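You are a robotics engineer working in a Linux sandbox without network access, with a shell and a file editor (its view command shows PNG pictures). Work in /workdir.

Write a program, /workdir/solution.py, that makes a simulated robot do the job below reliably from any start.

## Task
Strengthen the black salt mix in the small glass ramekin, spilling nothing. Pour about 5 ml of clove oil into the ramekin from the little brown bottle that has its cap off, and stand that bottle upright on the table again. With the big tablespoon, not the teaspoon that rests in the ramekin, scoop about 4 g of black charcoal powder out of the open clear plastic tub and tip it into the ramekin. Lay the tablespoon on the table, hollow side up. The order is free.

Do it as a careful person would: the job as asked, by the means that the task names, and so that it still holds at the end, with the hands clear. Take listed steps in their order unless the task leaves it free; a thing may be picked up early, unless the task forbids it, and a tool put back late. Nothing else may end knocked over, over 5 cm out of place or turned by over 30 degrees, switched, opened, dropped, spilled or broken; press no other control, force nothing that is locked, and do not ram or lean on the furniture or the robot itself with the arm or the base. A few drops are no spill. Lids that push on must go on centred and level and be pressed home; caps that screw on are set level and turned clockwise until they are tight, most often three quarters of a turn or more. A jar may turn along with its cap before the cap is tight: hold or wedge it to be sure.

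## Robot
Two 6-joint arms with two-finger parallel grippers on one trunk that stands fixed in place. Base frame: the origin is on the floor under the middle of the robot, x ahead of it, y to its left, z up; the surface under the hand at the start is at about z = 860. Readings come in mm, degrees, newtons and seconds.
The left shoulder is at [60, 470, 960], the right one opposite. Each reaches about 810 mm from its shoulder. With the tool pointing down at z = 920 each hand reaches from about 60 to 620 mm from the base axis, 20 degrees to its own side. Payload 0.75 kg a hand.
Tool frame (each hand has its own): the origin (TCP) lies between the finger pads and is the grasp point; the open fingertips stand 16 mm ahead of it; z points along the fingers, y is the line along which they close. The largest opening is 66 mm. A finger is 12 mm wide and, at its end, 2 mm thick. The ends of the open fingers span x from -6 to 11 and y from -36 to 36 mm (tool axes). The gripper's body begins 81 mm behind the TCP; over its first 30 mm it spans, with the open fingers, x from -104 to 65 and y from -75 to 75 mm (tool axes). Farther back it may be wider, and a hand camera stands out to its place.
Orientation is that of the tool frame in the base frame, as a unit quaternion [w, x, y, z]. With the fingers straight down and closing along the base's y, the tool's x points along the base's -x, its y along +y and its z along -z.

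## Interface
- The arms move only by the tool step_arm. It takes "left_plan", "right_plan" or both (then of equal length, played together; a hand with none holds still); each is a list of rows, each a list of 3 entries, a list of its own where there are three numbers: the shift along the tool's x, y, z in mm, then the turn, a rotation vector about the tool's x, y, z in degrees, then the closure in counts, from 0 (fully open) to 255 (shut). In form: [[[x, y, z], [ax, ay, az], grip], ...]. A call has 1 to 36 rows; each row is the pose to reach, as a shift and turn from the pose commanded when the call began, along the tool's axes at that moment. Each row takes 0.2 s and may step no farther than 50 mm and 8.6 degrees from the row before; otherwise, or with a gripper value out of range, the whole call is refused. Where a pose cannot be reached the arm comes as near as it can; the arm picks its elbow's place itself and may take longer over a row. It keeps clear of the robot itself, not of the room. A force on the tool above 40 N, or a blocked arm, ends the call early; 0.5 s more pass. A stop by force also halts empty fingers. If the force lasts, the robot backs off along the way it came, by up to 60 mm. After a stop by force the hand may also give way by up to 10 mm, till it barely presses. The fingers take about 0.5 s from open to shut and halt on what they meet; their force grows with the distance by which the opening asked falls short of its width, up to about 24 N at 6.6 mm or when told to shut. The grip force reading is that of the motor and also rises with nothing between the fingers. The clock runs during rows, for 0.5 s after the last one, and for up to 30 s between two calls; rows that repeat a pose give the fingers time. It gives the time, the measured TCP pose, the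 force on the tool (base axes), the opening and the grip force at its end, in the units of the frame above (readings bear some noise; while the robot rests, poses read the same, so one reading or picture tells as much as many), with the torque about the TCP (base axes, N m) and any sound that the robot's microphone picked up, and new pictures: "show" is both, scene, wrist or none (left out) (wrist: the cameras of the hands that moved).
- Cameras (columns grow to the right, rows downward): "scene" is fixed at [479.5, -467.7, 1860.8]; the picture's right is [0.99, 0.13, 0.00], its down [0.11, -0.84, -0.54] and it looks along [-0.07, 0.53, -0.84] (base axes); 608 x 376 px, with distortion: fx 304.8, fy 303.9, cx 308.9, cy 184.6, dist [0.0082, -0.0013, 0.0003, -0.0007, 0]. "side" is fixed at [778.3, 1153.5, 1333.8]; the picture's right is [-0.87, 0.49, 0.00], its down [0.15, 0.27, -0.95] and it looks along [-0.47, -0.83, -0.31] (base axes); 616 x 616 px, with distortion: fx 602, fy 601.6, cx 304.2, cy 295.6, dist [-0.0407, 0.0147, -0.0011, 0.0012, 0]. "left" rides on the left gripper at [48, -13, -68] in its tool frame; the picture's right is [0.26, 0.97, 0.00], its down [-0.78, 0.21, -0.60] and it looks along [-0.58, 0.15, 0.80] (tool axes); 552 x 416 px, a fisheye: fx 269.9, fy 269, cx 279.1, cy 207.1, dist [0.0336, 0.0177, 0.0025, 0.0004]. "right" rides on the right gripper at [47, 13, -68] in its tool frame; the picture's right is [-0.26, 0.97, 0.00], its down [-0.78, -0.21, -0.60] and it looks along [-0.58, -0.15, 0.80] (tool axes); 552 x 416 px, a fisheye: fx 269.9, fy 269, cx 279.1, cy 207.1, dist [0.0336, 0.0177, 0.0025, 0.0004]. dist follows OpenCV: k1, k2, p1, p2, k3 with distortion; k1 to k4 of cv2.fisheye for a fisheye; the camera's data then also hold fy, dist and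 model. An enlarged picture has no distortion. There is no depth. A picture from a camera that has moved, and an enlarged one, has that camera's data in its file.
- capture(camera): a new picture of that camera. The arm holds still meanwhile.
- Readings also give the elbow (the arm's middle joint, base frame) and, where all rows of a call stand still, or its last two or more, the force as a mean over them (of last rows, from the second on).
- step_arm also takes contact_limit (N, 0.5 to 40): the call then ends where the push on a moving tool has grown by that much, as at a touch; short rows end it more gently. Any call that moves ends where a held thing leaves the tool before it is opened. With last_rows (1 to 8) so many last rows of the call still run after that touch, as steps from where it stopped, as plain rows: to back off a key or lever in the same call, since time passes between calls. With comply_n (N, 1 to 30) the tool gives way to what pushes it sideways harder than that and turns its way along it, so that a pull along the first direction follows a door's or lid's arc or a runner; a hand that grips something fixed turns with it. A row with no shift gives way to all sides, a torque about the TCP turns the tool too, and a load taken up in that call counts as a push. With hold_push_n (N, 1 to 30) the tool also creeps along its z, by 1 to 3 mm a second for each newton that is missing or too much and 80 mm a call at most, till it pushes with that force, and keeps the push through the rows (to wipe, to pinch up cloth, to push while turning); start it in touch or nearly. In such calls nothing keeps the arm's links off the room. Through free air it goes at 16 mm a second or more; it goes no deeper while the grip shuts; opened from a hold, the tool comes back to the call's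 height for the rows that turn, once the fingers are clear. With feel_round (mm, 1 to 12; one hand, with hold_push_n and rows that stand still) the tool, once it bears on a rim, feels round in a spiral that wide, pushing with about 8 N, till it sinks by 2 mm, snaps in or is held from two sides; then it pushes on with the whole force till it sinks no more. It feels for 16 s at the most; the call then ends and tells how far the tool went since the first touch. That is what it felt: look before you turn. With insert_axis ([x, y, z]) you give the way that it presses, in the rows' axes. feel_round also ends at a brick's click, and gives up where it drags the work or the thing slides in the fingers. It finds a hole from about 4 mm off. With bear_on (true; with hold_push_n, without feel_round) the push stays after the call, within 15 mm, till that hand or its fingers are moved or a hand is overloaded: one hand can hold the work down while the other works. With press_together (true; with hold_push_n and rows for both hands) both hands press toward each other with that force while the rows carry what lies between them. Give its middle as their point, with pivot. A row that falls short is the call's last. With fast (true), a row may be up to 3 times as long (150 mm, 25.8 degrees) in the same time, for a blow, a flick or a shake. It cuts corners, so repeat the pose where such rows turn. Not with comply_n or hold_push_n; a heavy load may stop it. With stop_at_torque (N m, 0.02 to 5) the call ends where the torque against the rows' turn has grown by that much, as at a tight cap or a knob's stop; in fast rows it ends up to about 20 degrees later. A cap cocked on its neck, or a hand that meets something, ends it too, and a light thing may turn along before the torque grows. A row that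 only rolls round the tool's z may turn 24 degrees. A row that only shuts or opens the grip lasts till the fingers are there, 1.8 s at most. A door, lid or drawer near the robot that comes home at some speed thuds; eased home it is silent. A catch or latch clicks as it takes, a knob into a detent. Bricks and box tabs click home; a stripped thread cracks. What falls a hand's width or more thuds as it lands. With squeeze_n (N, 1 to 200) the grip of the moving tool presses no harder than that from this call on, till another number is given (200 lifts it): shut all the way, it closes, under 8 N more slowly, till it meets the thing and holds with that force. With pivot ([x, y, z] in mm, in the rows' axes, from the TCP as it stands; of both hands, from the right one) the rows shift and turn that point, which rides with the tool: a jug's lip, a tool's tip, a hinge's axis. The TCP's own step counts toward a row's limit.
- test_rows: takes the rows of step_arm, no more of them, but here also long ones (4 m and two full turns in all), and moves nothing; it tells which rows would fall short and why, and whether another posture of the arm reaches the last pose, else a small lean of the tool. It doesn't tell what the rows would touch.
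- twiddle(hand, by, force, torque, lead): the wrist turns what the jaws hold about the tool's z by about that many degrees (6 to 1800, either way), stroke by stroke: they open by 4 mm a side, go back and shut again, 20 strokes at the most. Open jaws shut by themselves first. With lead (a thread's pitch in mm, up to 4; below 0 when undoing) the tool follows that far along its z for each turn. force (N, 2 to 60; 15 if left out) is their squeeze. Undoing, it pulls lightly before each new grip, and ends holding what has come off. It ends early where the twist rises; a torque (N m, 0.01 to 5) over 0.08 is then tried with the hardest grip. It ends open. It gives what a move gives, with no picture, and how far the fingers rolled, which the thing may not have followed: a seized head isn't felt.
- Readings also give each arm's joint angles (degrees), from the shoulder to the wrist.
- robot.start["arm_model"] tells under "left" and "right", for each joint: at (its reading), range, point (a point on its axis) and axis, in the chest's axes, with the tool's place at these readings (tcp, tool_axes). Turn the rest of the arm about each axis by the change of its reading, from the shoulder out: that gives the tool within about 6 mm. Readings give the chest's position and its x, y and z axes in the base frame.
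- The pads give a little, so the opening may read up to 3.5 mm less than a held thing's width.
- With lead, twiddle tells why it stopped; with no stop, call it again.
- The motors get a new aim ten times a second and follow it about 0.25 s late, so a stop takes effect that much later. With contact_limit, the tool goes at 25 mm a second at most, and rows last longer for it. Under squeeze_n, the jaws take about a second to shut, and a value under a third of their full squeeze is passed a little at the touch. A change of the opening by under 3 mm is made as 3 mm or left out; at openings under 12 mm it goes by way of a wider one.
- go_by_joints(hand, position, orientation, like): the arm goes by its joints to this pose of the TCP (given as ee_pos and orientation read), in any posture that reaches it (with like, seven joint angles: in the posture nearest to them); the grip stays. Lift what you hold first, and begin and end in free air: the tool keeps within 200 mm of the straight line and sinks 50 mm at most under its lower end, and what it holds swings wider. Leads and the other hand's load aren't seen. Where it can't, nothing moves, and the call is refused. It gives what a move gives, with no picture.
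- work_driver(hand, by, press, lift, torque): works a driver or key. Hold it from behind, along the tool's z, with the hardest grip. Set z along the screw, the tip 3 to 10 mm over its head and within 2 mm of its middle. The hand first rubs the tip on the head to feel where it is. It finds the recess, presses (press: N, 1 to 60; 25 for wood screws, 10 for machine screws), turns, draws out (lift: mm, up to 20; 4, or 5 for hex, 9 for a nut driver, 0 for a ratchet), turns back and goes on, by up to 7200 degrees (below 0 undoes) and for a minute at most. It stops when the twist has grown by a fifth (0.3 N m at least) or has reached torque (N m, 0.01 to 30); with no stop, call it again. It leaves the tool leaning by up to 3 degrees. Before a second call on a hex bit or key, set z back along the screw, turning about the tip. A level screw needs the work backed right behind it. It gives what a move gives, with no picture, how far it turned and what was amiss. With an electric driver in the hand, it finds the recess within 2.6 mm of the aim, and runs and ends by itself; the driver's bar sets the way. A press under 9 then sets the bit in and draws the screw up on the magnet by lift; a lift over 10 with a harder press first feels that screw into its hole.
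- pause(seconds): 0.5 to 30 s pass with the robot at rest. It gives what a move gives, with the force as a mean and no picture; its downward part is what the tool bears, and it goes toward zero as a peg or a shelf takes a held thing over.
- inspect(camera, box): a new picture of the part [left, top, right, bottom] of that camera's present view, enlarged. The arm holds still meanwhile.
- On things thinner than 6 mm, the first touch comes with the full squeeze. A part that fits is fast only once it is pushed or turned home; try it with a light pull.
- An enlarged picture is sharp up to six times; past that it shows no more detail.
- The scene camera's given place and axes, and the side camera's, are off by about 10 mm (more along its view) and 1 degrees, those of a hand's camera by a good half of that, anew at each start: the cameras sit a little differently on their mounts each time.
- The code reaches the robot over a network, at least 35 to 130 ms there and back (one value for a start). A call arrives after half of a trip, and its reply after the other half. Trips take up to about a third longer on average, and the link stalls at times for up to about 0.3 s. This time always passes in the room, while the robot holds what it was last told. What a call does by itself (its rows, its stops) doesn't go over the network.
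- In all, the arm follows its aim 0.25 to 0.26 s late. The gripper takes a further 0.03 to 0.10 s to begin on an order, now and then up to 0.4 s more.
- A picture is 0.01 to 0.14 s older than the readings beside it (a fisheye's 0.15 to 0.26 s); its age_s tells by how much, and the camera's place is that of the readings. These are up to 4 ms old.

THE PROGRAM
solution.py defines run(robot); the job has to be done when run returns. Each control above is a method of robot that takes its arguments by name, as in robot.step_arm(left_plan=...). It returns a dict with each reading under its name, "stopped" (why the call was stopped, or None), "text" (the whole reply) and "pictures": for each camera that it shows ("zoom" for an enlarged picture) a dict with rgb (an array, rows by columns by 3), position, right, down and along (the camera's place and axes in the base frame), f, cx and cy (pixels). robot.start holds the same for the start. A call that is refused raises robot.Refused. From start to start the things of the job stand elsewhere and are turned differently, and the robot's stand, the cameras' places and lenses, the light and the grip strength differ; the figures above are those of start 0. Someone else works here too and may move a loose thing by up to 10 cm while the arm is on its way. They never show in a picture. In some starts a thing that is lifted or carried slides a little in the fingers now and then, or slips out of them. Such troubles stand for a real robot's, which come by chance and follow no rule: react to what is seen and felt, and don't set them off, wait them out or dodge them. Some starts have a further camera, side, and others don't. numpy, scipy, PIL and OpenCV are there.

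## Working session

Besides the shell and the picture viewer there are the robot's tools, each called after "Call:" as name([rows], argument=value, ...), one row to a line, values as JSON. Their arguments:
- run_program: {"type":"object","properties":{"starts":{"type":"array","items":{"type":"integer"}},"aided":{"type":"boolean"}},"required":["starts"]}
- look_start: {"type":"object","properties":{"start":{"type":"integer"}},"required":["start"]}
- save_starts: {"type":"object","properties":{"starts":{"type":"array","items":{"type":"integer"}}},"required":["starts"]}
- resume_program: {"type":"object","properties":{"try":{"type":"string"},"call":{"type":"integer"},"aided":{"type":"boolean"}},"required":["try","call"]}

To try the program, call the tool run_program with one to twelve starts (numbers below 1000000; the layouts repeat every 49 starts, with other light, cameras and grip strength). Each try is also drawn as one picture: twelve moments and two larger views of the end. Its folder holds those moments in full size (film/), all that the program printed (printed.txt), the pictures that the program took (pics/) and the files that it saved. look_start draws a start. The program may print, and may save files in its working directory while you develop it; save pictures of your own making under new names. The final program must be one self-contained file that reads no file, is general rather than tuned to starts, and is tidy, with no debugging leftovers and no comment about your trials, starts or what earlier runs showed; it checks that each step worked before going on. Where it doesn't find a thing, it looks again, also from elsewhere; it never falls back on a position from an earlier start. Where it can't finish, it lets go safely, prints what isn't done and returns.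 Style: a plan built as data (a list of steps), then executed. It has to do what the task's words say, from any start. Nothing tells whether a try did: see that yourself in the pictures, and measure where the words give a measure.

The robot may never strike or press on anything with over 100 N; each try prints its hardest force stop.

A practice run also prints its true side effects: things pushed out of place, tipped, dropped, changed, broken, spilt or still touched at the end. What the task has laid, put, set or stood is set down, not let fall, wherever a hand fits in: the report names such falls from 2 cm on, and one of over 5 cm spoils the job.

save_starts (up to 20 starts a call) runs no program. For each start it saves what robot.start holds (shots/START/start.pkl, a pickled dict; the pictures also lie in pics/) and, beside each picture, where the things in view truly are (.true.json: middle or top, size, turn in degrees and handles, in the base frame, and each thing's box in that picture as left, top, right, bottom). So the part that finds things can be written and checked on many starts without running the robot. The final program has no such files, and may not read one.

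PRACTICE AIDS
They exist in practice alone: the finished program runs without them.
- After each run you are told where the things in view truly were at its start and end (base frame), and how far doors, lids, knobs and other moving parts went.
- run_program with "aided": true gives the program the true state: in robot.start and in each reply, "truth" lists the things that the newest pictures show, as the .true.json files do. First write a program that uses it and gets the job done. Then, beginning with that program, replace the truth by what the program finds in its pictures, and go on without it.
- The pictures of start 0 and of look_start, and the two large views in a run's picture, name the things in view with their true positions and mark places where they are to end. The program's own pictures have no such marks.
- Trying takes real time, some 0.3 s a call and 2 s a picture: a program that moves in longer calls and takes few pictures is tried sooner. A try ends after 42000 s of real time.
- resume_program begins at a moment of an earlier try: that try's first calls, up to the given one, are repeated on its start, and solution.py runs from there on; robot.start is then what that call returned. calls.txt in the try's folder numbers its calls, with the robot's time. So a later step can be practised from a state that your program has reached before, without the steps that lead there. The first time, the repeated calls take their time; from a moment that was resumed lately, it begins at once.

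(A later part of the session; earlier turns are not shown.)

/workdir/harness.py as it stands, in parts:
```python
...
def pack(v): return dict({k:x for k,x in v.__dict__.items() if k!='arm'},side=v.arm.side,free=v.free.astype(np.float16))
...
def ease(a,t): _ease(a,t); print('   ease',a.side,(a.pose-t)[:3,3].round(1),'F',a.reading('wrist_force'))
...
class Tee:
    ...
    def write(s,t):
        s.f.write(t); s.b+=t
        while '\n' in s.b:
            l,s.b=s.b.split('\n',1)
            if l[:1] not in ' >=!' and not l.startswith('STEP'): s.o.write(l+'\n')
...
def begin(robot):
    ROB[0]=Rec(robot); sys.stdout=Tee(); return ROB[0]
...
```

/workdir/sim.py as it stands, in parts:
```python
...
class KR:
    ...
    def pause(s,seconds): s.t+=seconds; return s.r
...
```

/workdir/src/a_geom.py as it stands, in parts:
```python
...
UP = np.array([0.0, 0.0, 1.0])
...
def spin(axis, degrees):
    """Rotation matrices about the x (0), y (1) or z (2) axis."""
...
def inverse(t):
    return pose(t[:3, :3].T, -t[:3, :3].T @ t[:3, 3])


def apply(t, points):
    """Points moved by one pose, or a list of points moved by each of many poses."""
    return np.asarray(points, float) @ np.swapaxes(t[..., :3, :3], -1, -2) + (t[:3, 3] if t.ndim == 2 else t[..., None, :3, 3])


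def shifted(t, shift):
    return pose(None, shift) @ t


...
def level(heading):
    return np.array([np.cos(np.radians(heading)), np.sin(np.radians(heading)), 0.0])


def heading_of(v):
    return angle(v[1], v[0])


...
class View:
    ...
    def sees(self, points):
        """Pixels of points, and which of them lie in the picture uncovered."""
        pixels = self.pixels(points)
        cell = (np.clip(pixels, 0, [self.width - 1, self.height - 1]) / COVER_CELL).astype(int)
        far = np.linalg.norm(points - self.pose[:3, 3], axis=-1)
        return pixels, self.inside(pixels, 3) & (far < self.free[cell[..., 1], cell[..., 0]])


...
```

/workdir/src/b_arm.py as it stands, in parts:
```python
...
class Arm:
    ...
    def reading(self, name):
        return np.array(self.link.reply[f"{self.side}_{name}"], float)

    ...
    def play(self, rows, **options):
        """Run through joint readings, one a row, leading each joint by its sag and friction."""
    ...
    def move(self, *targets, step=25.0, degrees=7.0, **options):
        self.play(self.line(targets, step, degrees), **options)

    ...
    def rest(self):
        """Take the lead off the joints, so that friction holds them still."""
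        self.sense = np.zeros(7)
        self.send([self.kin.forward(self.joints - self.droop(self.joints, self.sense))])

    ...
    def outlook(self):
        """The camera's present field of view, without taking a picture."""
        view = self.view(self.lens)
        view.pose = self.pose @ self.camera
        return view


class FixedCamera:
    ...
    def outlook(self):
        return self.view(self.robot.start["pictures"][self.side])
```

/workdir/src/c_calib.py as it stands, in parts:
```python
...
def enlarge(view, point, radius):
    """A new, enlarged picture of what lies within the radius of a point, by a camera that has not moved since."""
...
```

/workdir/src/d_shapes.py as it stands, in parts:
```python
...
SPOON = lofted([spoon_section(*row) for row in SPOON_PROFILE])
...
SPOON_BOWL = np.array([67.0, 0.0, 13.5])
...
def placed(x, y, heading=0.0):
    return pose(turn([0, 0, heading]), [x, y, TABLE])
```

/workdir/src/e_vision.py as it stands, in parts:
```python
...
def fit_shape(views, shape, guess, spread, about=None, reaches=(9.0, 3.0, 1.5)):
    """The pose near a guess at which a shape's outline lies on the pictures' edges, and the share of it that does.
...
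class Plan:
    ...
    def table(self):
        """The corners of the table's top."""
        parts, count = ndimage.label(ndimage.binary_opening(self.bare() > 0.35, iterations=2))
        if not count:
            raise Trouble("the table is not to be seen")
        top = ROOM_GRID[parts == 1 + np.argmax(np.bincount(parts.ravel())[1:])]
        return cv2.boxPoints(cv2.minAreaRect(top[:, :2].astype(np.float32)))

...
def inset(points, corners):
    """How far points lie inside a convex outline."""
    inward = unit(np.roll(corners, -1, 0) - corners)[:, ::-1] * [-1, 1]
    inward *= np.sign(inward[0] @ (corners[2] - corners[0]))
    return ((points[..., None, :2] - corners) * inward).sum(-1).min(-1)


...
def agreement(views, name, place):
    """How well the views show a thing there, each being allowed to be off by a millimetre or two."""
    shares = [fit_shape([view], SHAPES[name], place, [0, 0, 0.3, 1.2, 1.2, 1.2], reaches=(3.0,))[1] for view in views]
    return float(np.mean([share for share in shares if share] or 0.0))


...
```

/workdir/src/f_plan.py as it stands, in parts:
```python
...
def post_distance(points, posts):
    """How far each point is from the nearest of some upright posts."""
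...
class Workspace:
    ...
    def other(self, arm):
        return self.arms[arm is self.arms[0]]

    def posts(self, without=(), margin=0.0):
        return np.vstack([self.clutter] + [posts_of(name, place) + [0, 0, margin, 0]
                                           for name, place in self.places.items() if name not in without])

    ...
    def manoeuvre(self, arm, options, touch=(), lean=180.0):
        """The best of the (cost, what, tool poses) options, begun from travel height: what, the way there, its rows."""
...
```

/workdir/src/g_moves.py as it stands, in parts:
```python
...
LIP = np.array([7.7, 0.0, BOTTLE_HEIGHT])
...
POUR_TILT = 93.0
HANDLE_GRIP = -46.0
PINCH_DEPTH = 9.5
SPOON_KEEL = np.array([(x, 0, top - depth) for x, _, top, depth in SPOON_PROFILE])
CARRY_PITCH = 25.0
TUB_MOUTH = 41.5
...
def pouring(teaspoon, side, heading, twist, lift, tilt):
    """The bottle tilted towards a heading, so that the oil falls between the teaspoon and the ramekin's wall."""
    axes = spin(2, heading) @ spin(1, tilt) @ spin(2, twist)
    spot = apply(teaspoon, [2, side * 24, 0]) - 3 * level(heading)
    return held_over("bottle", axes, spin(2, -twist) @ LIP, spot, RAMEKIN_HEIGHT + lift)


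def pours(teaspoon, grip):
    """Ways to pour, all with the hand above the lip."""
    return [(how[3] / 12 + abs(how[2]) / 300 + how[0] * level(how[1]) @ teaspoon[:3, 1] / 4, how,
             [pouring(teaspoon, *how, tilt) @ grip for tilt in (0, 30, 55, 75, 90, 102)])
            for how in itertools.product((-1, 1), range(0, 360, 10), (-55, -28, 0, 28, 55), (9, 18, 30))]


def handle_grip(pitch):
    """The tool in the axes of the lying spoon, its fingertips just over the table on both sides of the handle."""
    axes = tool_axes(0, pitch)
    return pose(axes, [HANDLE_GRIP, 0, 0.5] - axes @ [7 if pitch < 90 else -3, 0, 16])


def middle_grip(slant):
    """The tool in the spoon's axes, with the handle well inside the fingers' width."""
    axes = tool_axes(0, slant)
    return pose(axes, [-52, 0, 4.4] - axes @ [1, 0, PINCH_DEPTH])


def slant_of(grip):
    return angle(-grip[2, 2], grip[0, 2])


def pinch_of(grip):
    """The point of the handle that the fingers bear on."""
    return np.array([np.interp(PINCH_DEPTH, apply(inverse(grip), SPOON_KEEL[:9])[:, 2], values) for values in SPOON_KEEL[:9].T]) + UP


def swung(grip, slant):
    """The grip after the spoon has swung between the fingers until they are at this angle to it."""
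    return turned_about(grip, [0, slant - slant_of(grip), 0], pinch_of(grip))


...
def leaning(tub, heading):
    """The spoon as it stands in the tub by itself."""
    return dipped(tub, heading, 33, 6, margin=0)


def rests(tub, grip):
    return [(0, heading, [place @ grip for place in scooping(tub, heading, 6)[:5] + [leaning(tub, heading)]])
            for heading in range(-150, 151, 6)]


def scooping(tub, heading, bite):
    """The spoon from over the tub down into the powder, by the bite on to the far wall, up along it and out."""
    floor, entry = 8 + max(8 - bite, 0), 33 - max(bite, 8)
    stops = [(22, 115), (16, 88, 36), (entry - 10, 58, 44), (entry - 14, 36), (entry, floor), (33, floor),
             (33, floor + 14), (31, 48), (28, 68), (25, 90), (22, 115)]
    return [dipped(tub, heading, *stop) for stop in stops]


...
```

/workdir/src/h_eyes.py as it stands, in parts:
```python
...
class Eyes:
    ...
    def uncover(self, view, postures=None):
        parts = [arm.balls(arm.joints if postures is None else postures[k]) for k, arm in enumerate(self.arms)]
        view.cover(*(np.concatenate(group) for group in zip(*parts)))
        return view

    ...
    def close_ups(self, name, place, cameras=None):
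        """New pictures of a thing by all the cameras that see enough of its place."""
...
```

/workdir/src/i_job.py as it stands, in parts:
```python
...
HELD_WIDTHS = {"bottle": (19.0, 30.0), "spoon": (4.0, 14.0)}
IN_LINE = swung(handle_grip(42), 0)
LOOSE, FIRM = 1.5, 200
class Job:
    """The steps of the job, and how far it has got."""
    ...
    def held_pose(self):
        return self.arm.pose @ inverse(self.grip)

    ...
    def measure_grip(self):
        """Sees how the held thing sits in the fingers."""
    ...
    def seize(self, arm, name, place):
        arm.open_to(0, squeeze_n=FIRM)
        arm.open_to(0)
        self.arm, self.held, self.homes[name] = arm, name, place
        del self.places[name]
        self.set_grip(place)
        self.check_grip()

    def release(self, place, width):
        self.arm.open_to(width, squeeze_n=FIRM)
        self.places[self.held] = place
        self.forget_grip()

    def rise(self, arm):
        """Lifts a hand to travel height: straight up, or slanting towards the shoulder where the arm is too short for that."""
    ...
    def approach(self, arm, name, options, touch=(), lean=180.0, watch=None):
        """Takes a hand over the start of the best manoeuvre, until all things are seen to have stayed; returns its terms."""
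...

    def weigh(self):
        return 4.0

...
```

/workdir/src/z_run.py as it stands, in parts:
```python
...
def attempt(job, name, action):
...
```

```bash
cd /workdir && cat > ed.py <<'E'
import os
g='src/g_moves.py'; j='src/i_job.py'; p='src/f_plan.py'; h='src/h_eyes.py'; z='src/z_run.py'; e='src/e_vision.py'; b='src/b_arm.py'; d='src/d_shapes.py'; c='src/c_calib.py'; a='src/a_geom.py'
def sub(f,a,b):
    s=open(f).read(); assert s.count(a)==1,(f,a,s.count(a)); open(f,'w').write(s.replace(a,b))
def between(f,a,b,new):
    s=open(f).read(); i=s.index(a); k=s.index(b,i+1) if b else len(s); open(f,'w').write(s[:i]+new+s[k:])
E
python - <<'E'
from ed import *
sub(g,'PINCH_DEPTH = 9.5\n','PINCH = np.array([9.0, 0.0, 9.5])\n')
sub(g,'axes @ [1, 0, PINCH_DEPTH]','axes @ [1, 0, PINCH[2]]')
between(g,'    return np.array([np.interp(PINCH_DEPTH','\n\n\ndef swung','''    return HANDLE_LINE[np.argmin(np.linalg.norm(HANDLE_LINE - apply(grip, PINCH), axis=1))]''')
sub(g,'CARRY_PITCH = 25.0','HANDLE_LINE = np.linspace((-75, 0, 0.5), (5, 0, 14.2), 81)\nCARRY_PITCH = 25.0')
sub(j,'IN_LINE = swung(handle_grip(42), 0)','IN_LINE = middle_grip(-10)')
sub(j,'''    def weigh(self):''','''    def rest_spoon(self):
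        """Stands the spoon in the tub, where the fingers can get further round its handle than on the table."""
        arm = self.arm
        heading = self.approach(arm, "tub", lambda: rests(self.places["tub"], self.grip), ("tub", "table"),
                                watch=lambda how, rows: self.watch(rows, apply(self.places["tub"], [0, 0, 115]), how, (40, 30, 50)))
        self.measure_grip()
        arm.move(*[place @ self.grip for place in scooping(self.places["tub"], heading, 6)[:4]], step=7, degrees=3)
        arm.ease(leaning(self.places["tub"], heading) @ self.grip)
        self.release(self.held_pose(), 30)

    def retake_spoon(self):
        arm = self.arm
        for k in range(2):
            views = self.eyes.close_ups("spoon", self.places["spoon"])
            place, _ = fit_shape(views, SPOON, self.places["spoon"], [6, 3, 3, 4, 3, 3], None, (12, 4, 2))
            agreement(views, "spoon", place)
            self.places["spoon"] = place
            arm.ease(place @ middle_grip(-10))
        self.seize(arm, "spoon", place)
        self.measure_grip()
        arm.move(*[place @ self.grip for place in scooping(self.places["tub"], heading_of(place[:3, 0]), 6)[3::-1]], step=7, degrees=3)
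        self.rise(arm)
        self.measure_grip()

    def weigh(self):''')
sub(j,'''        self.arm, self.held, self.homes[name] = arm, name, place
''','''        self.arm, self.held = arm, name
        self.homes.setdefault(name, place)
''')
E
sh build.sh
cat > solution.py <<'E'
import sys; sys.path.insert(0,'/workdir')
from harness import *
K=[0]
def shots(job,tag,p,r,cams,**info):
    K[0]+=1
    for c in cams:
        o=job.eyes.uncover(c.outlook())
        if o.sees(p)[1] or c is job.arm: v=job.eyes.uncover(enlarge(o,p,r)); v.S=job.held_pose(); v.P=dict(job.places); v.info=info; pickle.dump(pack(v),open('%s%02d%s.view'%(tag,K[0],'h' if c is job.arm else 'o' if c in job.arms else 's'),'wb'))
def weigh(job): shots(job,'w',apply(job.held_pose(),SPOON_BOWL),55,[job.eyes.scene,job.space.other(job.arm)]); return 4.0
Job.weigh=weigh
_sc=lib.scoops
lib.scoops=lambda t,g:[o for o in _sc(t,g) if o[1][1]<=20]
def spill(job):
    arm=job.arm; H=job.homes['bottle']
    spots=[s for s in (shifted(H,r*level(h)) for r in(0,80) for h in (180,270,0,90)[:4 if r else 1]) if post_distance(s[:3,3],job.space.posts())>80 and inset(s[:3,3],job.space.corners)>80] or [placed(420,300)]
    (s,how),way,rows=job.space.manoeuvre(arm,[(c,(s,h),p) for s in spots[:3] for c,h,p in pours(s,job.grip)],(),40); arm.play(way); arm.rest()
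    lip=apply(pouring(s,*how,85),spin(2,-how[2])@LIP)
    job.watch(rows,lip-8*UP,how[1],(22,30,40),slice(4,6))
    def tilt(*tilts,pace): arm.move(*[pouring(s,*how,d)@job.grip for d in tilts],step=15,degrees=pace); arm.rest()
    T=lambda:np.degrees(np.arccos(job.held_pose()[2,2]))
    tilt(0,20,40,55,70,pace=4); job.measure_grip()
    for d in (74,77,79,81,83,85,87,89):
        tilt(d,pace=0.7)
        for k in range(3): shots(job,'p',lip-10*UP,25,[job.eyes.scene]+job.arms,tilt=T(),lip=apply(job.held_pose(),spin(2,-how[2])@LIP))
    tilt(POUR_TILT,pace=0.7); job.robot.pause(seconds=2.0); a=T(); job.measure_grip(); print('tilt %.1f %.1f'%(a,T()))
    tilt(80,68,pace=3)
def run(robot):
    job=Job(begin(robot))
    for f in (Job.survey,Job.find_things,Job.take_spoon,Job.rest_spoon,Job.retake_spoon,Job.scoop,Job.tip,Job.lay_spoon,Job.take_bottle,spill):
        for k in range(2 if f in(Job.take_spoon,Job.take_bottle) else 1):
            print('   ',time.strftime('%X'))
            if f is Job.take_bottle and job.held: return
            if job.held is None and f in (Job.rest_spoon,Job.scoop,Job.tip,Job.lay_spoon,spill): break
            if f is Job.retake_spoon and ('spoon' not in job.places or job.places['spoon'][2,3]<900): break
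            if lib.attempt(job,f.__name__,f): break
            for a in job.arms: job.rise(a)
            if job.held: lib.attempt(job,'check',Job.check_grip)
E
cat >> harness.py <<'E'
_sg=Job.set_grip
def sg(j,p):
    _sg(j,p)
    if j.held=='spoon': q=pinch_of(j.grip); print('   grip slant %.1f'%slant_of(j.grip),'u %.0f'%q[0],'in tool',apply(inverse(j.grip),q).round(1),'w',j.arm.reading('width'))
Job.set_grip=sg
E
```

```text
(no output)
```

Call:
run_program(starts=[0,4,6,12,15,17,2,10,30,34,22,25])

```text
start 0: the program ran to its end; ended at 373 s after 342 calls; force stops 0; side effects: oil clove tipped; spilled 5 ml or g; oil clove is still touched; something was spilt; picture: runs/022_start0/film.png
truly, at the start (base frame, mm): clove oil bottle middle [541.0, 445.0, 890.0], turned -84.0 degrees; glass ramekin middle [500.0, 171.0, 879.0], turned -90.0 degrees; oak table top [712.0, -236.0, 860.0], turned -89.0 degrees; tablespoon middle [579.0, -240.0, 869.0], turned -91.0 degrees; charcoal tub middle [413.0, 19.0, 902.0], turned 37.0 degrees; teaspoon middle [512.0, 207.0, 897.0], turned -106.0 degrees
truly, at the end (base frame, mm): clove oil bottle middle [493.0, 487.0, 931.0], turned -166.0 degrees; glass ramekin middle [500.0, 171.0, 879.0], turned -90.0 degrees; oak table top [712.0, -236.0, 860.0], turned -89.0 degrees; tablespoon middle [555.0, -243.0, 869.0], turned -38.0 degrees; charcoal tub middle [415.0, 20.0, 902.0], turned 39.0 degrees; teaspoon middle [512.0, 208.0, 897.0], turned -105.0 degrees; olive oil bottle middle [805.0, 584.0, 998.0], turned 30.0 degrees; olive oil cap middle [805.0, 584.0, 1129.0], turned 30.0 degrees; cedar oil cap middle [875.0, 568.0, 914.0], turned -40.0 degrees; cedar oil bottle middle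 [875.0, 568.0, 890.0], turned -40.0 degrees; clove oil cap middle [900.0, 450.0, 869.0], turned -90.0 degrees; sage oil cap middle [905.0, 558.0, 914.0], turned -80.0 degrees; sage oil bottle middle [905.0, 558.0, 890.0], turned -80.0 degrees
truly, parts that move: cauldron handle turns from 0 (shut) to 207 (open) degrees: -0 at the start, -0 to -0 on the way, -0 at the end
tilt 93.0 89.2

start 4: the program ran to its end; ended at 382 s after 297 calls; force stops 0; side effects: oil clove tipped; spilled 5 ml or g; oil clove is still touched; something was spilt; picture: runs/022_start4/film.png
truly, at the start (base frame, mm): clove oil bottle middle [460.0, 289.0, 890.0], turned -14.0 degrees; glass ramekin middle [500.0, 2.0, 879.0], turned -90.0 degrees; oak table top [712.0, -436.0, 860.0], turned -89.0 degrees; tablespoon middle [408.0, -308.0, 869.0], turned -128.0 degrees; charcoal tub middle [355.0, -122.0, 902.0], turned 60.0 degrees; teaspoon middle [512.0, 38.0, 897.0], turned -106.0 degrees
truly, at the end (base frame, mm): clove oil bottle middle [432.0, 311.0, 932.0], turned -55.0 degrees; glass ramekin middle [500.0, 2.0, 879.0], turned -90.0 degrees; oak table top [712.0, -436.0, 860.0], turned -89.0 degrees; tablespoon middle [441.0, -318.0, 869.0], turned -79.0 degrees; charcoal tub middle [353.0, -121.0, 902.0], turned 60.0 degrees; teaspoon middle [512.0, 39.0, 897.0], turned -106.0 degrees; olive oil bottle middle [805.0, 384.0, 998.0], turned 30.0 degrees; olive oil cap middle [805.0, 384.0, 1129.0], turned 30.0 degrees; cedar oil cap middle [875.0, 368.0, 914.0], turned -40.0 degrees; cedar oil bottle middle [875.0, 368.0, 890.0], turned -40.0 degrees
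truly, parts that move: cauldron handle turns from 0 (shut) to 207 (open) degrees: -0 at the start, -0 to -0 on the way, -0 at the end
tilt 93.1 91.3

start 6: the program ran to its end; ended at 389 s after 342 calls; force stops 0; side effects: oil clove tipped; spilled 5 ml or g; oil clove is still touched; something was spilt; picture: runs/022_start6/film.png
truly, at the start (base frame, mm): clove oil bottle middle [326.0, 324.0, 890.0], turned 22.0 degrees; glass ramekin middle [386.0, 50.0, 879.0], turned -90.0 degrees; oak table top [662.0, -236.0, 860.0], turned -89.0 degrees; tablespoon middle [485.0, -223.0, 869.0], turned 160.0 degrees; charcoal tub middle [294.0, -123.0, 902.0], turned 144.0 degrees; teaspoon middle [398.0, 86.0, 897.0], turned -106.0 degrees
truly, at the end (base frame, mm): clove oil bottle middle [376.0, 371.0, 930.0], turned 60.0 degrees; glass ramekin middle [386.0, 50.0, 879.0], turned -90.0 degrees; oak table top [662.0, -236.0, 860.0], turned -89.0 degrees; tablespoon middle [479.0, -243.0, 869.0], turned 116.0 degrees; charcoal tub middle [299.0, -129.0, 902.0], turned 146.0 degrees; teaspoon middle [398.0, 86.0, 897.0], turned -106.0 degrees; olive oil bottle middle [755.0, 584.0, 998.0], turned 30.0 degrees
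truly, parts that move: cauldron handle turns from 0 (shut) to 207 (open) degrees: -0 at the start, -0 to -0 on the way, -0 at the end; grinder head turns from 0 (shut) to 360 (open) degrees: 0 at the start, 0 to 0 on the way, 0 at the end
Could not take_spoon: the spoon is not where it should be
tilt 92.9 92.5

start 12: the program ran to its end; ended at 223 s after 254 calls; force stops 0; side effects: oil clove tipped; oil clove is still touched; something was spilt; picture: runs/022_start12/film.png
truly, at the start (base frame, mm): clove oil bottle middle [487.0, 357.0, 890.0], turned -103.0 degrees; glass ramekin middle [550.0, 136.0, 879.0], turned -90.0 degrees; oak table top [762.0, -236.0, 860.0], turned -89.0 degrees; tablespoon middle [538.0, -295.0, 869.0], turned 119.0 degrees; charcoal tub middle [614.0, 17.0, 902.0], turned 94.0 degrees; teaspoon middle [562.0, 172.0, 897.0], turned -106.0 degrees
truly, at the end (base frame, mm): clove oil bottle middle [452.0, 383.0, 928.0], turned -173.0 degrees; glass ramekin middle [550.0, 136.0, 879.0], turned -90.0 degrees; oak table top [762.0, -236.0, 860.0], turned -89.0 degrees; tablespoon middle [487.0, -374.0, 869.0], turned 120.0 degrees; charcoal tub middle [614.0, 17.0, 902.0], turned 94.0 degrees; teaspoon middle [562.0, 172.0, 897.0], turned -106.0 degrees; olive oil bottle middle [855.0, 584.0, 998.0], turned 30.0 degrees
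truly, parts that move: cauldron handle turns from 0 (shut) to 207 (open) degrees: -0 at the start, -0 to -0 on the way, -0 at the end
Could not take_spoon: the spoon is not where it should be
Could not take_spoon: the right arm stopped: stopped in row 20 (right hand): the held thing left the tool; the commanded pose is now the measured one
Could not check: the spoon is not between the fingers
tilt 93.0 89.1

start 15: the program crashed; ended at 128 s after 97 calls; force stops 0; side effects: none; picture: runs/022_start15/film.png
truly, at the start (base frame, mm): clove oil bottle middle [400.0, 454.0, 890.0], turned 125.0 degrees; glass ramekin middle [450.0, 192.0, 879.0], turned -90.0 degrees; oak table top [662.0, -236.0, 860.0], turned -89.0 degrees; tablespoon middle [320.0, -125.0, 869.0], turned 73.0 degrees; charcoal tub middle [579.0, 46.0, 902.0], turned -46.0 degrees; teaspoon middle [462.0, 228.0, 897.0], turned -106.0 degrees
truly, at the end (base frame, mm): clove oil bottle middle [400.0, 454.0, 890.0], turned 125.0 degrees; glass ramekin middle [450.0, 192.0, 879.0], turned -90.0 degrees; oak table top [662.0, -236.0, 860.0], turned -89.0 degrees; tablespoon middle [319.0, -124.0, 869.0], turned 73.0 degrees; charcoal tub middle [579.0, 46.0, 902.0], turned -46.0 degrees; teaspoon middle [462.0, 228.0, 897.0], turned -106.0 degrees
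truly, parts that move: cauldron handle turns from 0 (shut) to 207 (open) degrees: -0 at the start, -0 to -0 on the way, -0 at the end; grinder head turns from 0 (shut) to 360 (open) degrees: 0 at the start, 0 to 0 on the way, 0 at the end
Could not take_spoon: the right arm stopped: stopped in row 8 (right hand): the held thing left the tool; the commanded pose is now the measured one
Could not check: the spoon is not between the fingers
Traceback (most recent call last):
  File "solution.py", line 35, in run
    if lib.attempt(job,f.__name__,f): break
       ~~~~~~~~~~~^^^^^^^^^^^^^^^^^^
  File "/workdir/harness.py", line 54, in att
    print('STEP',name,'call',ROB[0].n,'t',job.arms[0].link.reply['time']); return _att(job,name,action)
                                                                                  ~~~~^^^^^^^^^^^^^^^^^
  File "/workdir/lib.py", line 1726, in attempt
    action(job)
    ~~~~~~^^^^^
  File "/workdir/lib.py", line 1617, in take_spoon
    arm, touch = self.spoon_arm(), ("spoon", "table")
                 ~~~~~~~~~~~~~~^^
  File "/workdir/lib.py", line 1589, in spoon_arm
    return min(self.arms, key=cost)
  File "/workdir/lib.py", line 1584, in cost
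    far = np.linalg.norm(self.places["spoon"][:3, 3] - arm.kin.shoulder)
                         ~~~~~~~~~~~^^^^^^^^^
KeyError: 'spoon'

start 17: the program ran to its end; ended at 319 s after 301 calls; force stops 0; side effects: oil clove tipped; spilled 5 ml or g; oil clove is still touched; something was spilt; picture: runs/022_start17/film.png
truly, at the start (base frame, mm): clove oil bottle middle [539.0, 363.0, 890.0], turned 62.0 degrees; glass ramekin middle [500.0, 174.0, 879.0], turned -90.0 degrees; oak table top [712.0, -236.0, 860.0], turned -89.0 degrees; tablespoon middle [396.0, -128.0, 869.0], turned -19.0 degrees; charcoal tub middle [608.0, 42.0, 902.0], turned -43.0 degrees; teaspoon middle [512.0, 210.0, 897.0], turned -106.0 degrees
truly, at the end (base frame, mm): clove oil bottle middle [492.0, 404.0, 935.0], turned -4.0 degrees; glass ramekin middle [500.0, 174.0, 879.0], turned -90.0 degrees; oak table top [712.0, -236.0, 860.0], turned -89.0 degrees; tablespoon middle [398.0, -126.0, 869.0], turned -18.0 degrees; charcoal tub middle [606.0, 40.0, 902.0], turned -43.0 degrees; teaspoon middle [513.0, 211.0, 897.0], turned -106.0 degrees; olive oil bottle middle [805.0, 584.0, 998.0], turned 30.0 degrees; clove oil cap middle [900.0, 450.0, 869.0], turned -90.0 degrees; cedar oil cap middle [875.0, 568.0, 914.0], turned -40.0 degrees; cedar oil bottle middle [875.0, 568.0, 890.0], turned -40.0 degrees; sage oil cap middle [905.0, 558.0, 914.0], turned -80.0 degrees; sage oil bottle middle [905.0, 558.0, 890.0], turned -80.0 degrees
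truly, parts that move: cauldron handle turns from 0 (shut) to 207 (open) degrees: -0 at the start, -0 to -0 on the way, -0 at the end; grinder head turns from 0 (shut) to 360 (open) degrees: 0 at the start, 0 to 0 on the way, 0 at the end
tilt 92.9 88.7

start 2: the program ran to its end; ended at 352 s after 307 calls; force stops 0; side effects: oil clove tipped; spilled 4 ml or g; oil clove is still touched; something was spilt; picture: runs/022_start2/film.png
truly, at the start (base frame, mm): clove oil bottle middle [228.0, 107.0, 890.0], turned -34.0 degrees; glass ramekin middle [283.0, 0.0, 879.0], turned -90.0 degrees; oak table top [662.0, -286.0, 860.0], turned -89.0 degrees; tablespoon middle [309.0, -287.0, 869.0], turned 170.0 degrees; charcoal tub middle [376.0, -127.0, 902.0], turned -124.0 degrees; teaspoon middle [295.0, 36.0, 897.0], turned -106.0 degrees
truly, at the end (base frame, mm): clove oil bottle middle [404.0, 360.0, 930.0], turned 16.0 degrees; glass ramekin middle [283.0, 0.0, 879.0], turned -90.0 degrees; oak table top [662.0, -286.0, 860.0], turned -89.0 degrees; tablespoon middle [323.0, -275.0, 869.0], turned 119.0 degrees; charcoal tub middle [376.0, -128.0, 902.0], turned -124.0 degrees; teaspoon middle [295.0, 36.0, 897.0], turned -106.0 degrees; olive oil bottle middle [756.0, 533.0, 998.0], turned 30.0 degrees; grinder head middle [748.0, 4.0, 976.0], turned to 0.0 degrees (shut 0.0, open 360.0); olive oil cap middle [756.0, 533.0, 1129.0], turned 30.0 degrees; pepper grinder middle [748.0, 4.0, 910.0], turned -102.0 degrees
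truly, parts that move: cauldron handle turns from 0 (shut) to 207 (open) degrees: -0 at the start, -0 to -0 on the way, -0 at the end; grinder head turns from 0 (shut) to 360 (open) degrees: 0 at the start, 0 to 0 on the way, 0 at the end
tilt 92.9 92.0

start 10: the program ran to its end; ended at 366 s after 345 calls; force stops 0; side effects: oil clove tipped; spilled 4 ml or g; oil clove is still touched; something was spilt; picture: runs/022_start10/film.png
truly, at the start (base frame, mm): clove oil bottle middle [483.0, 369.0, 890.0], turned -9.0 degrees; glass ramekin middle [500.0, 130.0, 879.0], turned -90.0 degrees; oak table top [712.0, -236.0, 860.0], turned -89.0 degrees; tablespoon middle [457.0, -235.0, 869.0], turned -155.0 degrees; charcoal tub middle [493.0, -53.0, 902.0], turned 179.0 degrees; teaspoon middle [512.0, 166.0, 897.0], turned -106.0 degrees
truly, at the end (base frame, mm): clove oil bottle middle [446.0, 401.0, 930.0], turned -32.0 degrees; glass ramekin middle [500.0, 130.0, 879.0], turned -90.0 degrees; oak table top [712.0, -236.0, 860.0], turned -89.0 degrees; tablespoon middle [437.0, -233.0, 869.0], turned 119.0 degrees; charcoal tub middle [493.0, -55.0, 902.0], turned 180.0 degrees; teaspoon middle [512.0, 167.0, 897.0], turned -106.0 degrees; olive oil bottle middle [805.0, 584.0, 998.0], turned 30.0 degrees; salt drum lid middle [796.0, -136.0, 996.0], turned -102.0 degrees; salt drum middle [796.0, -136.0, 928.0], turned -102.0 degrees; olive oil cap middle [805.0, 584.0, 1129.0], turned 30.0 degrees
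truly, parts that move: cauldron handle turns from 0 (shut) to 207 (open) degrees: -0 at the start, -0 to -0 on the way, -0 at the end
tilt 92.9 85.6

start 30: the program ran to its end; ended at 337 s after 349 calls; force stops 0; side effects: oil clove tipped; spilled 5 ml or g; oil clove is still touched; something was spilt; picture: runs/022_start30/film.png
truly, at the start (base frame, mm): clove oil bottle middle [432.0, 184.0, 890.0], turned -4.0 degrees; glass ramekin middle [500.0, -62.0, 879.0], turned -90.0 degrees; oak table top [712.0, -536.0, 860.0], turned -89.0 degrees; tablespoon middle [628.0, -317.0, 869.0], turned 81.0 degrees; charcoal tub middle [452.0, -223.0, 902.0], turned 102.0 degrees; teaspoon middle [512.0, -26.0, 897.0], turned -106.0 degrees
truly, at the end (base frame, mm): clove oil bottle middle [409.0, 201.0, 929.0], turned -57.0 degrees; glass ramekin middle [500.0, -62.0, 879.0], turned -90.0 degrees; oak table top [712.0, -536.0, 860.0], turned -89.0 degrees; tablespoon middle [599.0, -323.0, 869.0], turned 61.0 degrees; charcoal tub middle [452.0, -223.0, 902.0], turned 102.0 degrees; teaspoon middle [512.0, -26.0, 897.0], turned -106.0 degrees; olive oil bottle middle [806.0, 283.0, 998.0], turned 30.0 degrees
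truly, parts that move: cauldron handle turns from 0 (shut) to 207 (open) degrees: -0 at the start, -0 to -0 on the way, -0 at the end; grinder head turns from 0 (shut) to 360 (open) degrees: 0 at the start, 0 to 0 on the way, 0 at the end
tilt 92.9 92.5

start 34: the program crashed; ended at 164 s after 130 calls; force stops 0; side effects: oil clove tipped; spilled 4 ml or g; tablespoon was dropped, not set down; oil clove was dropped, not set down; something was spilt; picture: runs/022_start34/film.png
truly, at the start (base frame, mm): clove oil bottle middle [613.0, 177.0, 890.0], turned 59.0 degrees; glass ramekin middle [527.0, 0.0, 879.0], turned -90.0 degrees; oak table top [712.0, -286.0, 860.0], turned -89.0 degrees; tablespoon middle [495.0, -364.0, 869.0], turned 31.0 degrees; charcoal tub middle [660.0, -189.0, 902.0], turned 121.0 degrees; teaspoon middle [539.0, 36.0, 897.0], turned -106.0 degrees
truly, at the end (base frame, mm): clove oil bottle middle [580.0, 200.0, 872.0], turned 50.0 degrees; glass ramekin middle [527.0, 0.0, 879.0], turned -90.0 degrees; oak table top [712.0, -286.0, 860.0], turned -89.0 degrees; tablespoon middle [397.0, -329.0, 869.0], turned 17.0 degrees; charcoal tub middle [660.0, -189.0, 902.0], turned 121.0 degrees; teaspoon middle [539.0, 36.0, 897.0], turned -106.0 degrees; clove oil cap middle [900.0, 400.0, 869.0], turned -90.0 degrees; salt drum lid middle [796.0, -186.0, 996.0], turned -102.0 degrees; olive oil bottle middle [806.0, 533.0, 998.0], turned 30.0 degrees; salt drum middle [796.0, -186.0, 928.0], turned -102.0 degrees; grinder head middle [992.0, 4.0, 976.0], turned to 0.0 degrees (shut 0.0, open 360.0); pepper grinder middle [992.0, 4.0, 910.0], turned -102.0 degrees; olive oil cap middle [806.0,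 533.0, 1129.0], turned 30.0 degrees; cedar oil cap middle [875.0, 518.0, 914.0], turned -40.0 degrees; cedar oil bottle middle [875.0, 518.0, 890.0], turned -40.0 degrees; sage oil cap middle [905.0, 508.0, 914.0], turned -80.0 degrees
truly, parts that move: cauldron handle turns from 0 (shut) to 207 (open) degrees: -0 at the start, -0 to -0 on the way, -0 at the end; grinder head turns from 0 (shut) to 360 (open) degrees: 0 at the start, 0 to 0 on the way, 0 at the end
Could not rest_spoon: the right arm stopped: stopped in row 6 (right hand): the held thing left the tool; the commanded pose is now the measured one
Could not check: the spoon is not between the fingers
Could not take_bottle: the left arm stopped: stopped in row 9 (left hand): the held thing left the tool; the commanded pose is now the measured one
Could not check: the bottle is not between the fingers
Traceback (most recent call last):
  File "solution.py", line 35, in run
    if lib.attempt(job,f.__name__,f): break
       ~~~~~~~~~~~^^^^^^^^^^^^^^^^^^
  File "/workdir/harness.py", line 54, in att
    print('STEP',name,'call',ROB[0].n,'t',job.arms[0].link.reply['time']); return _att(job,name,action)
                                                                                  ~~~~^^^^^^^^^^^^^^^^^
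  File "/workdir/lib.py", line 1726, in attempt
    action(job)
    ~~~~~~^^^^^
  File "/workdir/lib.py", line 1530, in take_bottle
    arm = min(self.arms, key=lambda arm: np.linalg.norm(self.places["bottle"][:3, 3] - arm.kin.shoulder))
  File "/workdir/lib.py", line 1530, in <lambda>
    arm = min(self.arms, key=lambda arm: np.linalg.norm(self.places["bottle"][:3, 3] - arm.kin.shoulder))
                                                        ~~~~~~~~~~~^^^^^^^^^^
KeyError: 'bottle'

start 22: the program ran to its end; ended at 205 s after 165 calls; force stops 0; side effects: tablespoon tipped; tablespoon is still touched; something was spilt; picture: runs/022_start22/film.png
truly, at the start (base frame, mm): clove oil bottle middle [588.0, 282.0, 890.0], turned -119.0 degrees; glass ramekin middle [446.0, 100.0, 879.0], turned -90.0 degrees; oak table top [762.0, -186.0, 860.0], turned -89.0 degrees; tablespoon middle [464.0, -137.0, 869.0], turned -9.0 degrees; charcoal tub middle [574.0, 14.0, 902.0], turned 17.0 degrees; teaspoon middle [458.0, 136.0, 897.0], turned -106.0 degrees
truly, at the end (base frame, mm): clove oil bottle middle [588.0, 282.0, 890.0], turned -119.0 degrees; glass ramekin middle [446.0, 100.0, 879.0], turned -90.0 degrees; oak table top [762.0, -186.0, 860.0], turned -89.0 degrees; tablespoon middle [279.0, 23.0, 931.0], turned -165.0 degrees; charcoal tub middle [571.0, 12.0, 902.0], turned 17.0 degrees; teaspoon middle [458.0, 137.0, 897.0], turned -106.0 degrees
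truly, parts that move: cauldron handle turns from 0 (shut) to 207 (open) degrees: -0 at the start, -0 to -0 on the way, -0 at the end; grinder head turns from 0 (shut) to 360 (open) degrees: 0 at the start, 0 to 0 on the way, 0 at the end
Could not tip: the spoon is not seen in the fingers
Could not lay_spoon: the spoon is not seen in the fingers

start 25: the program crashed; ended at 133 s after 92 calls; force stops 0; side effects: none; picture: runs/022_start25/film.png
truly, at the start (base frame, mm): clove oil bottle middle [593.0, 327.0, 890.0], turned 64.0 degrees; glass ramekin middle [500.0, 248.0, 879.0], turned -90.0 degrees; oak table top [712.0, -136.0, 860.0], turned -89.0 degrees; tablespoon middle [405.0, -106.0, 869.0], turned -141.0 degrees; charcoal tub middle [636.0, 155.0, 902.0], turned 78.0 degrees; teaspoon middle [512.0, 284.0, 897.0], turned -106.0 degrees
truly, at the end (base frame, mm): clove oil bottle middle [593.0, 327.0, 890.0], turned 64.0 degrees; glass ramekin middle [500.0, 248.0, 879.0], turned -90.0 degrees; oak table top [712.0, -136.0, 860.0], turned -89.0 degrees; tablespoon middle [407.0, -105.0, 869.0], turned -141.0 degrees; charcoal tub middle [636.0, 155.0, 902.0], turned 78.0 degrees; teaspoon middle [512.0, 284.0, 897.0], turned -106.0 degrees
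truly, parts that move: cauldron handle turns from 0 (shut) to 207 (open) degrees: -0 at the start, -0 to -0 on the way, -0 at the end
Could not take_spoon: the right arm stopped: stopped in row 5 (right hand): the held thing left the tool; the commanded pose is now the measured one
Could not check: the spoon is not between the fingers
Traceback (most recent call last):
  File "solution.py", line 35, in run
    if lib.attempt(job,f.__name__,f): break
       ~~~~~~~~~~~^^^^^^^^^^^^^^^^^^
  File "/workdir/harness.py", line 54, in att
    print('STEP',name,'call',ROB[0].n,'t',job.arms[0].link.reply['time']); return _att(job,name,action)
                                                                                  ~~~~^^^^^^^^^^^^^^^^^
  File "/workdir/lib.py", line 1726, in attempt
    action(job)
    ~~~~~~^^^^^
  File "/workdir/lib.py", line 1617, in take_spoon
    arm, touch = self.spoon_arm(), ("spoon", "table")
                 ~~~~~~~~~~~~~~^^
  File "/workdir/lib.py", line 1589, in spoon_arm
    return min(self.arms, key=cost)
  File "/workdir/lib.py", line 1584, in cost
    far = np.linalg.norm(self.places["spoon"][:3, 3] - arm.kin.shoulder)
                         ~~~~~~~~~~~^^^^^^^^^
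KeyError: 'spoon'
```

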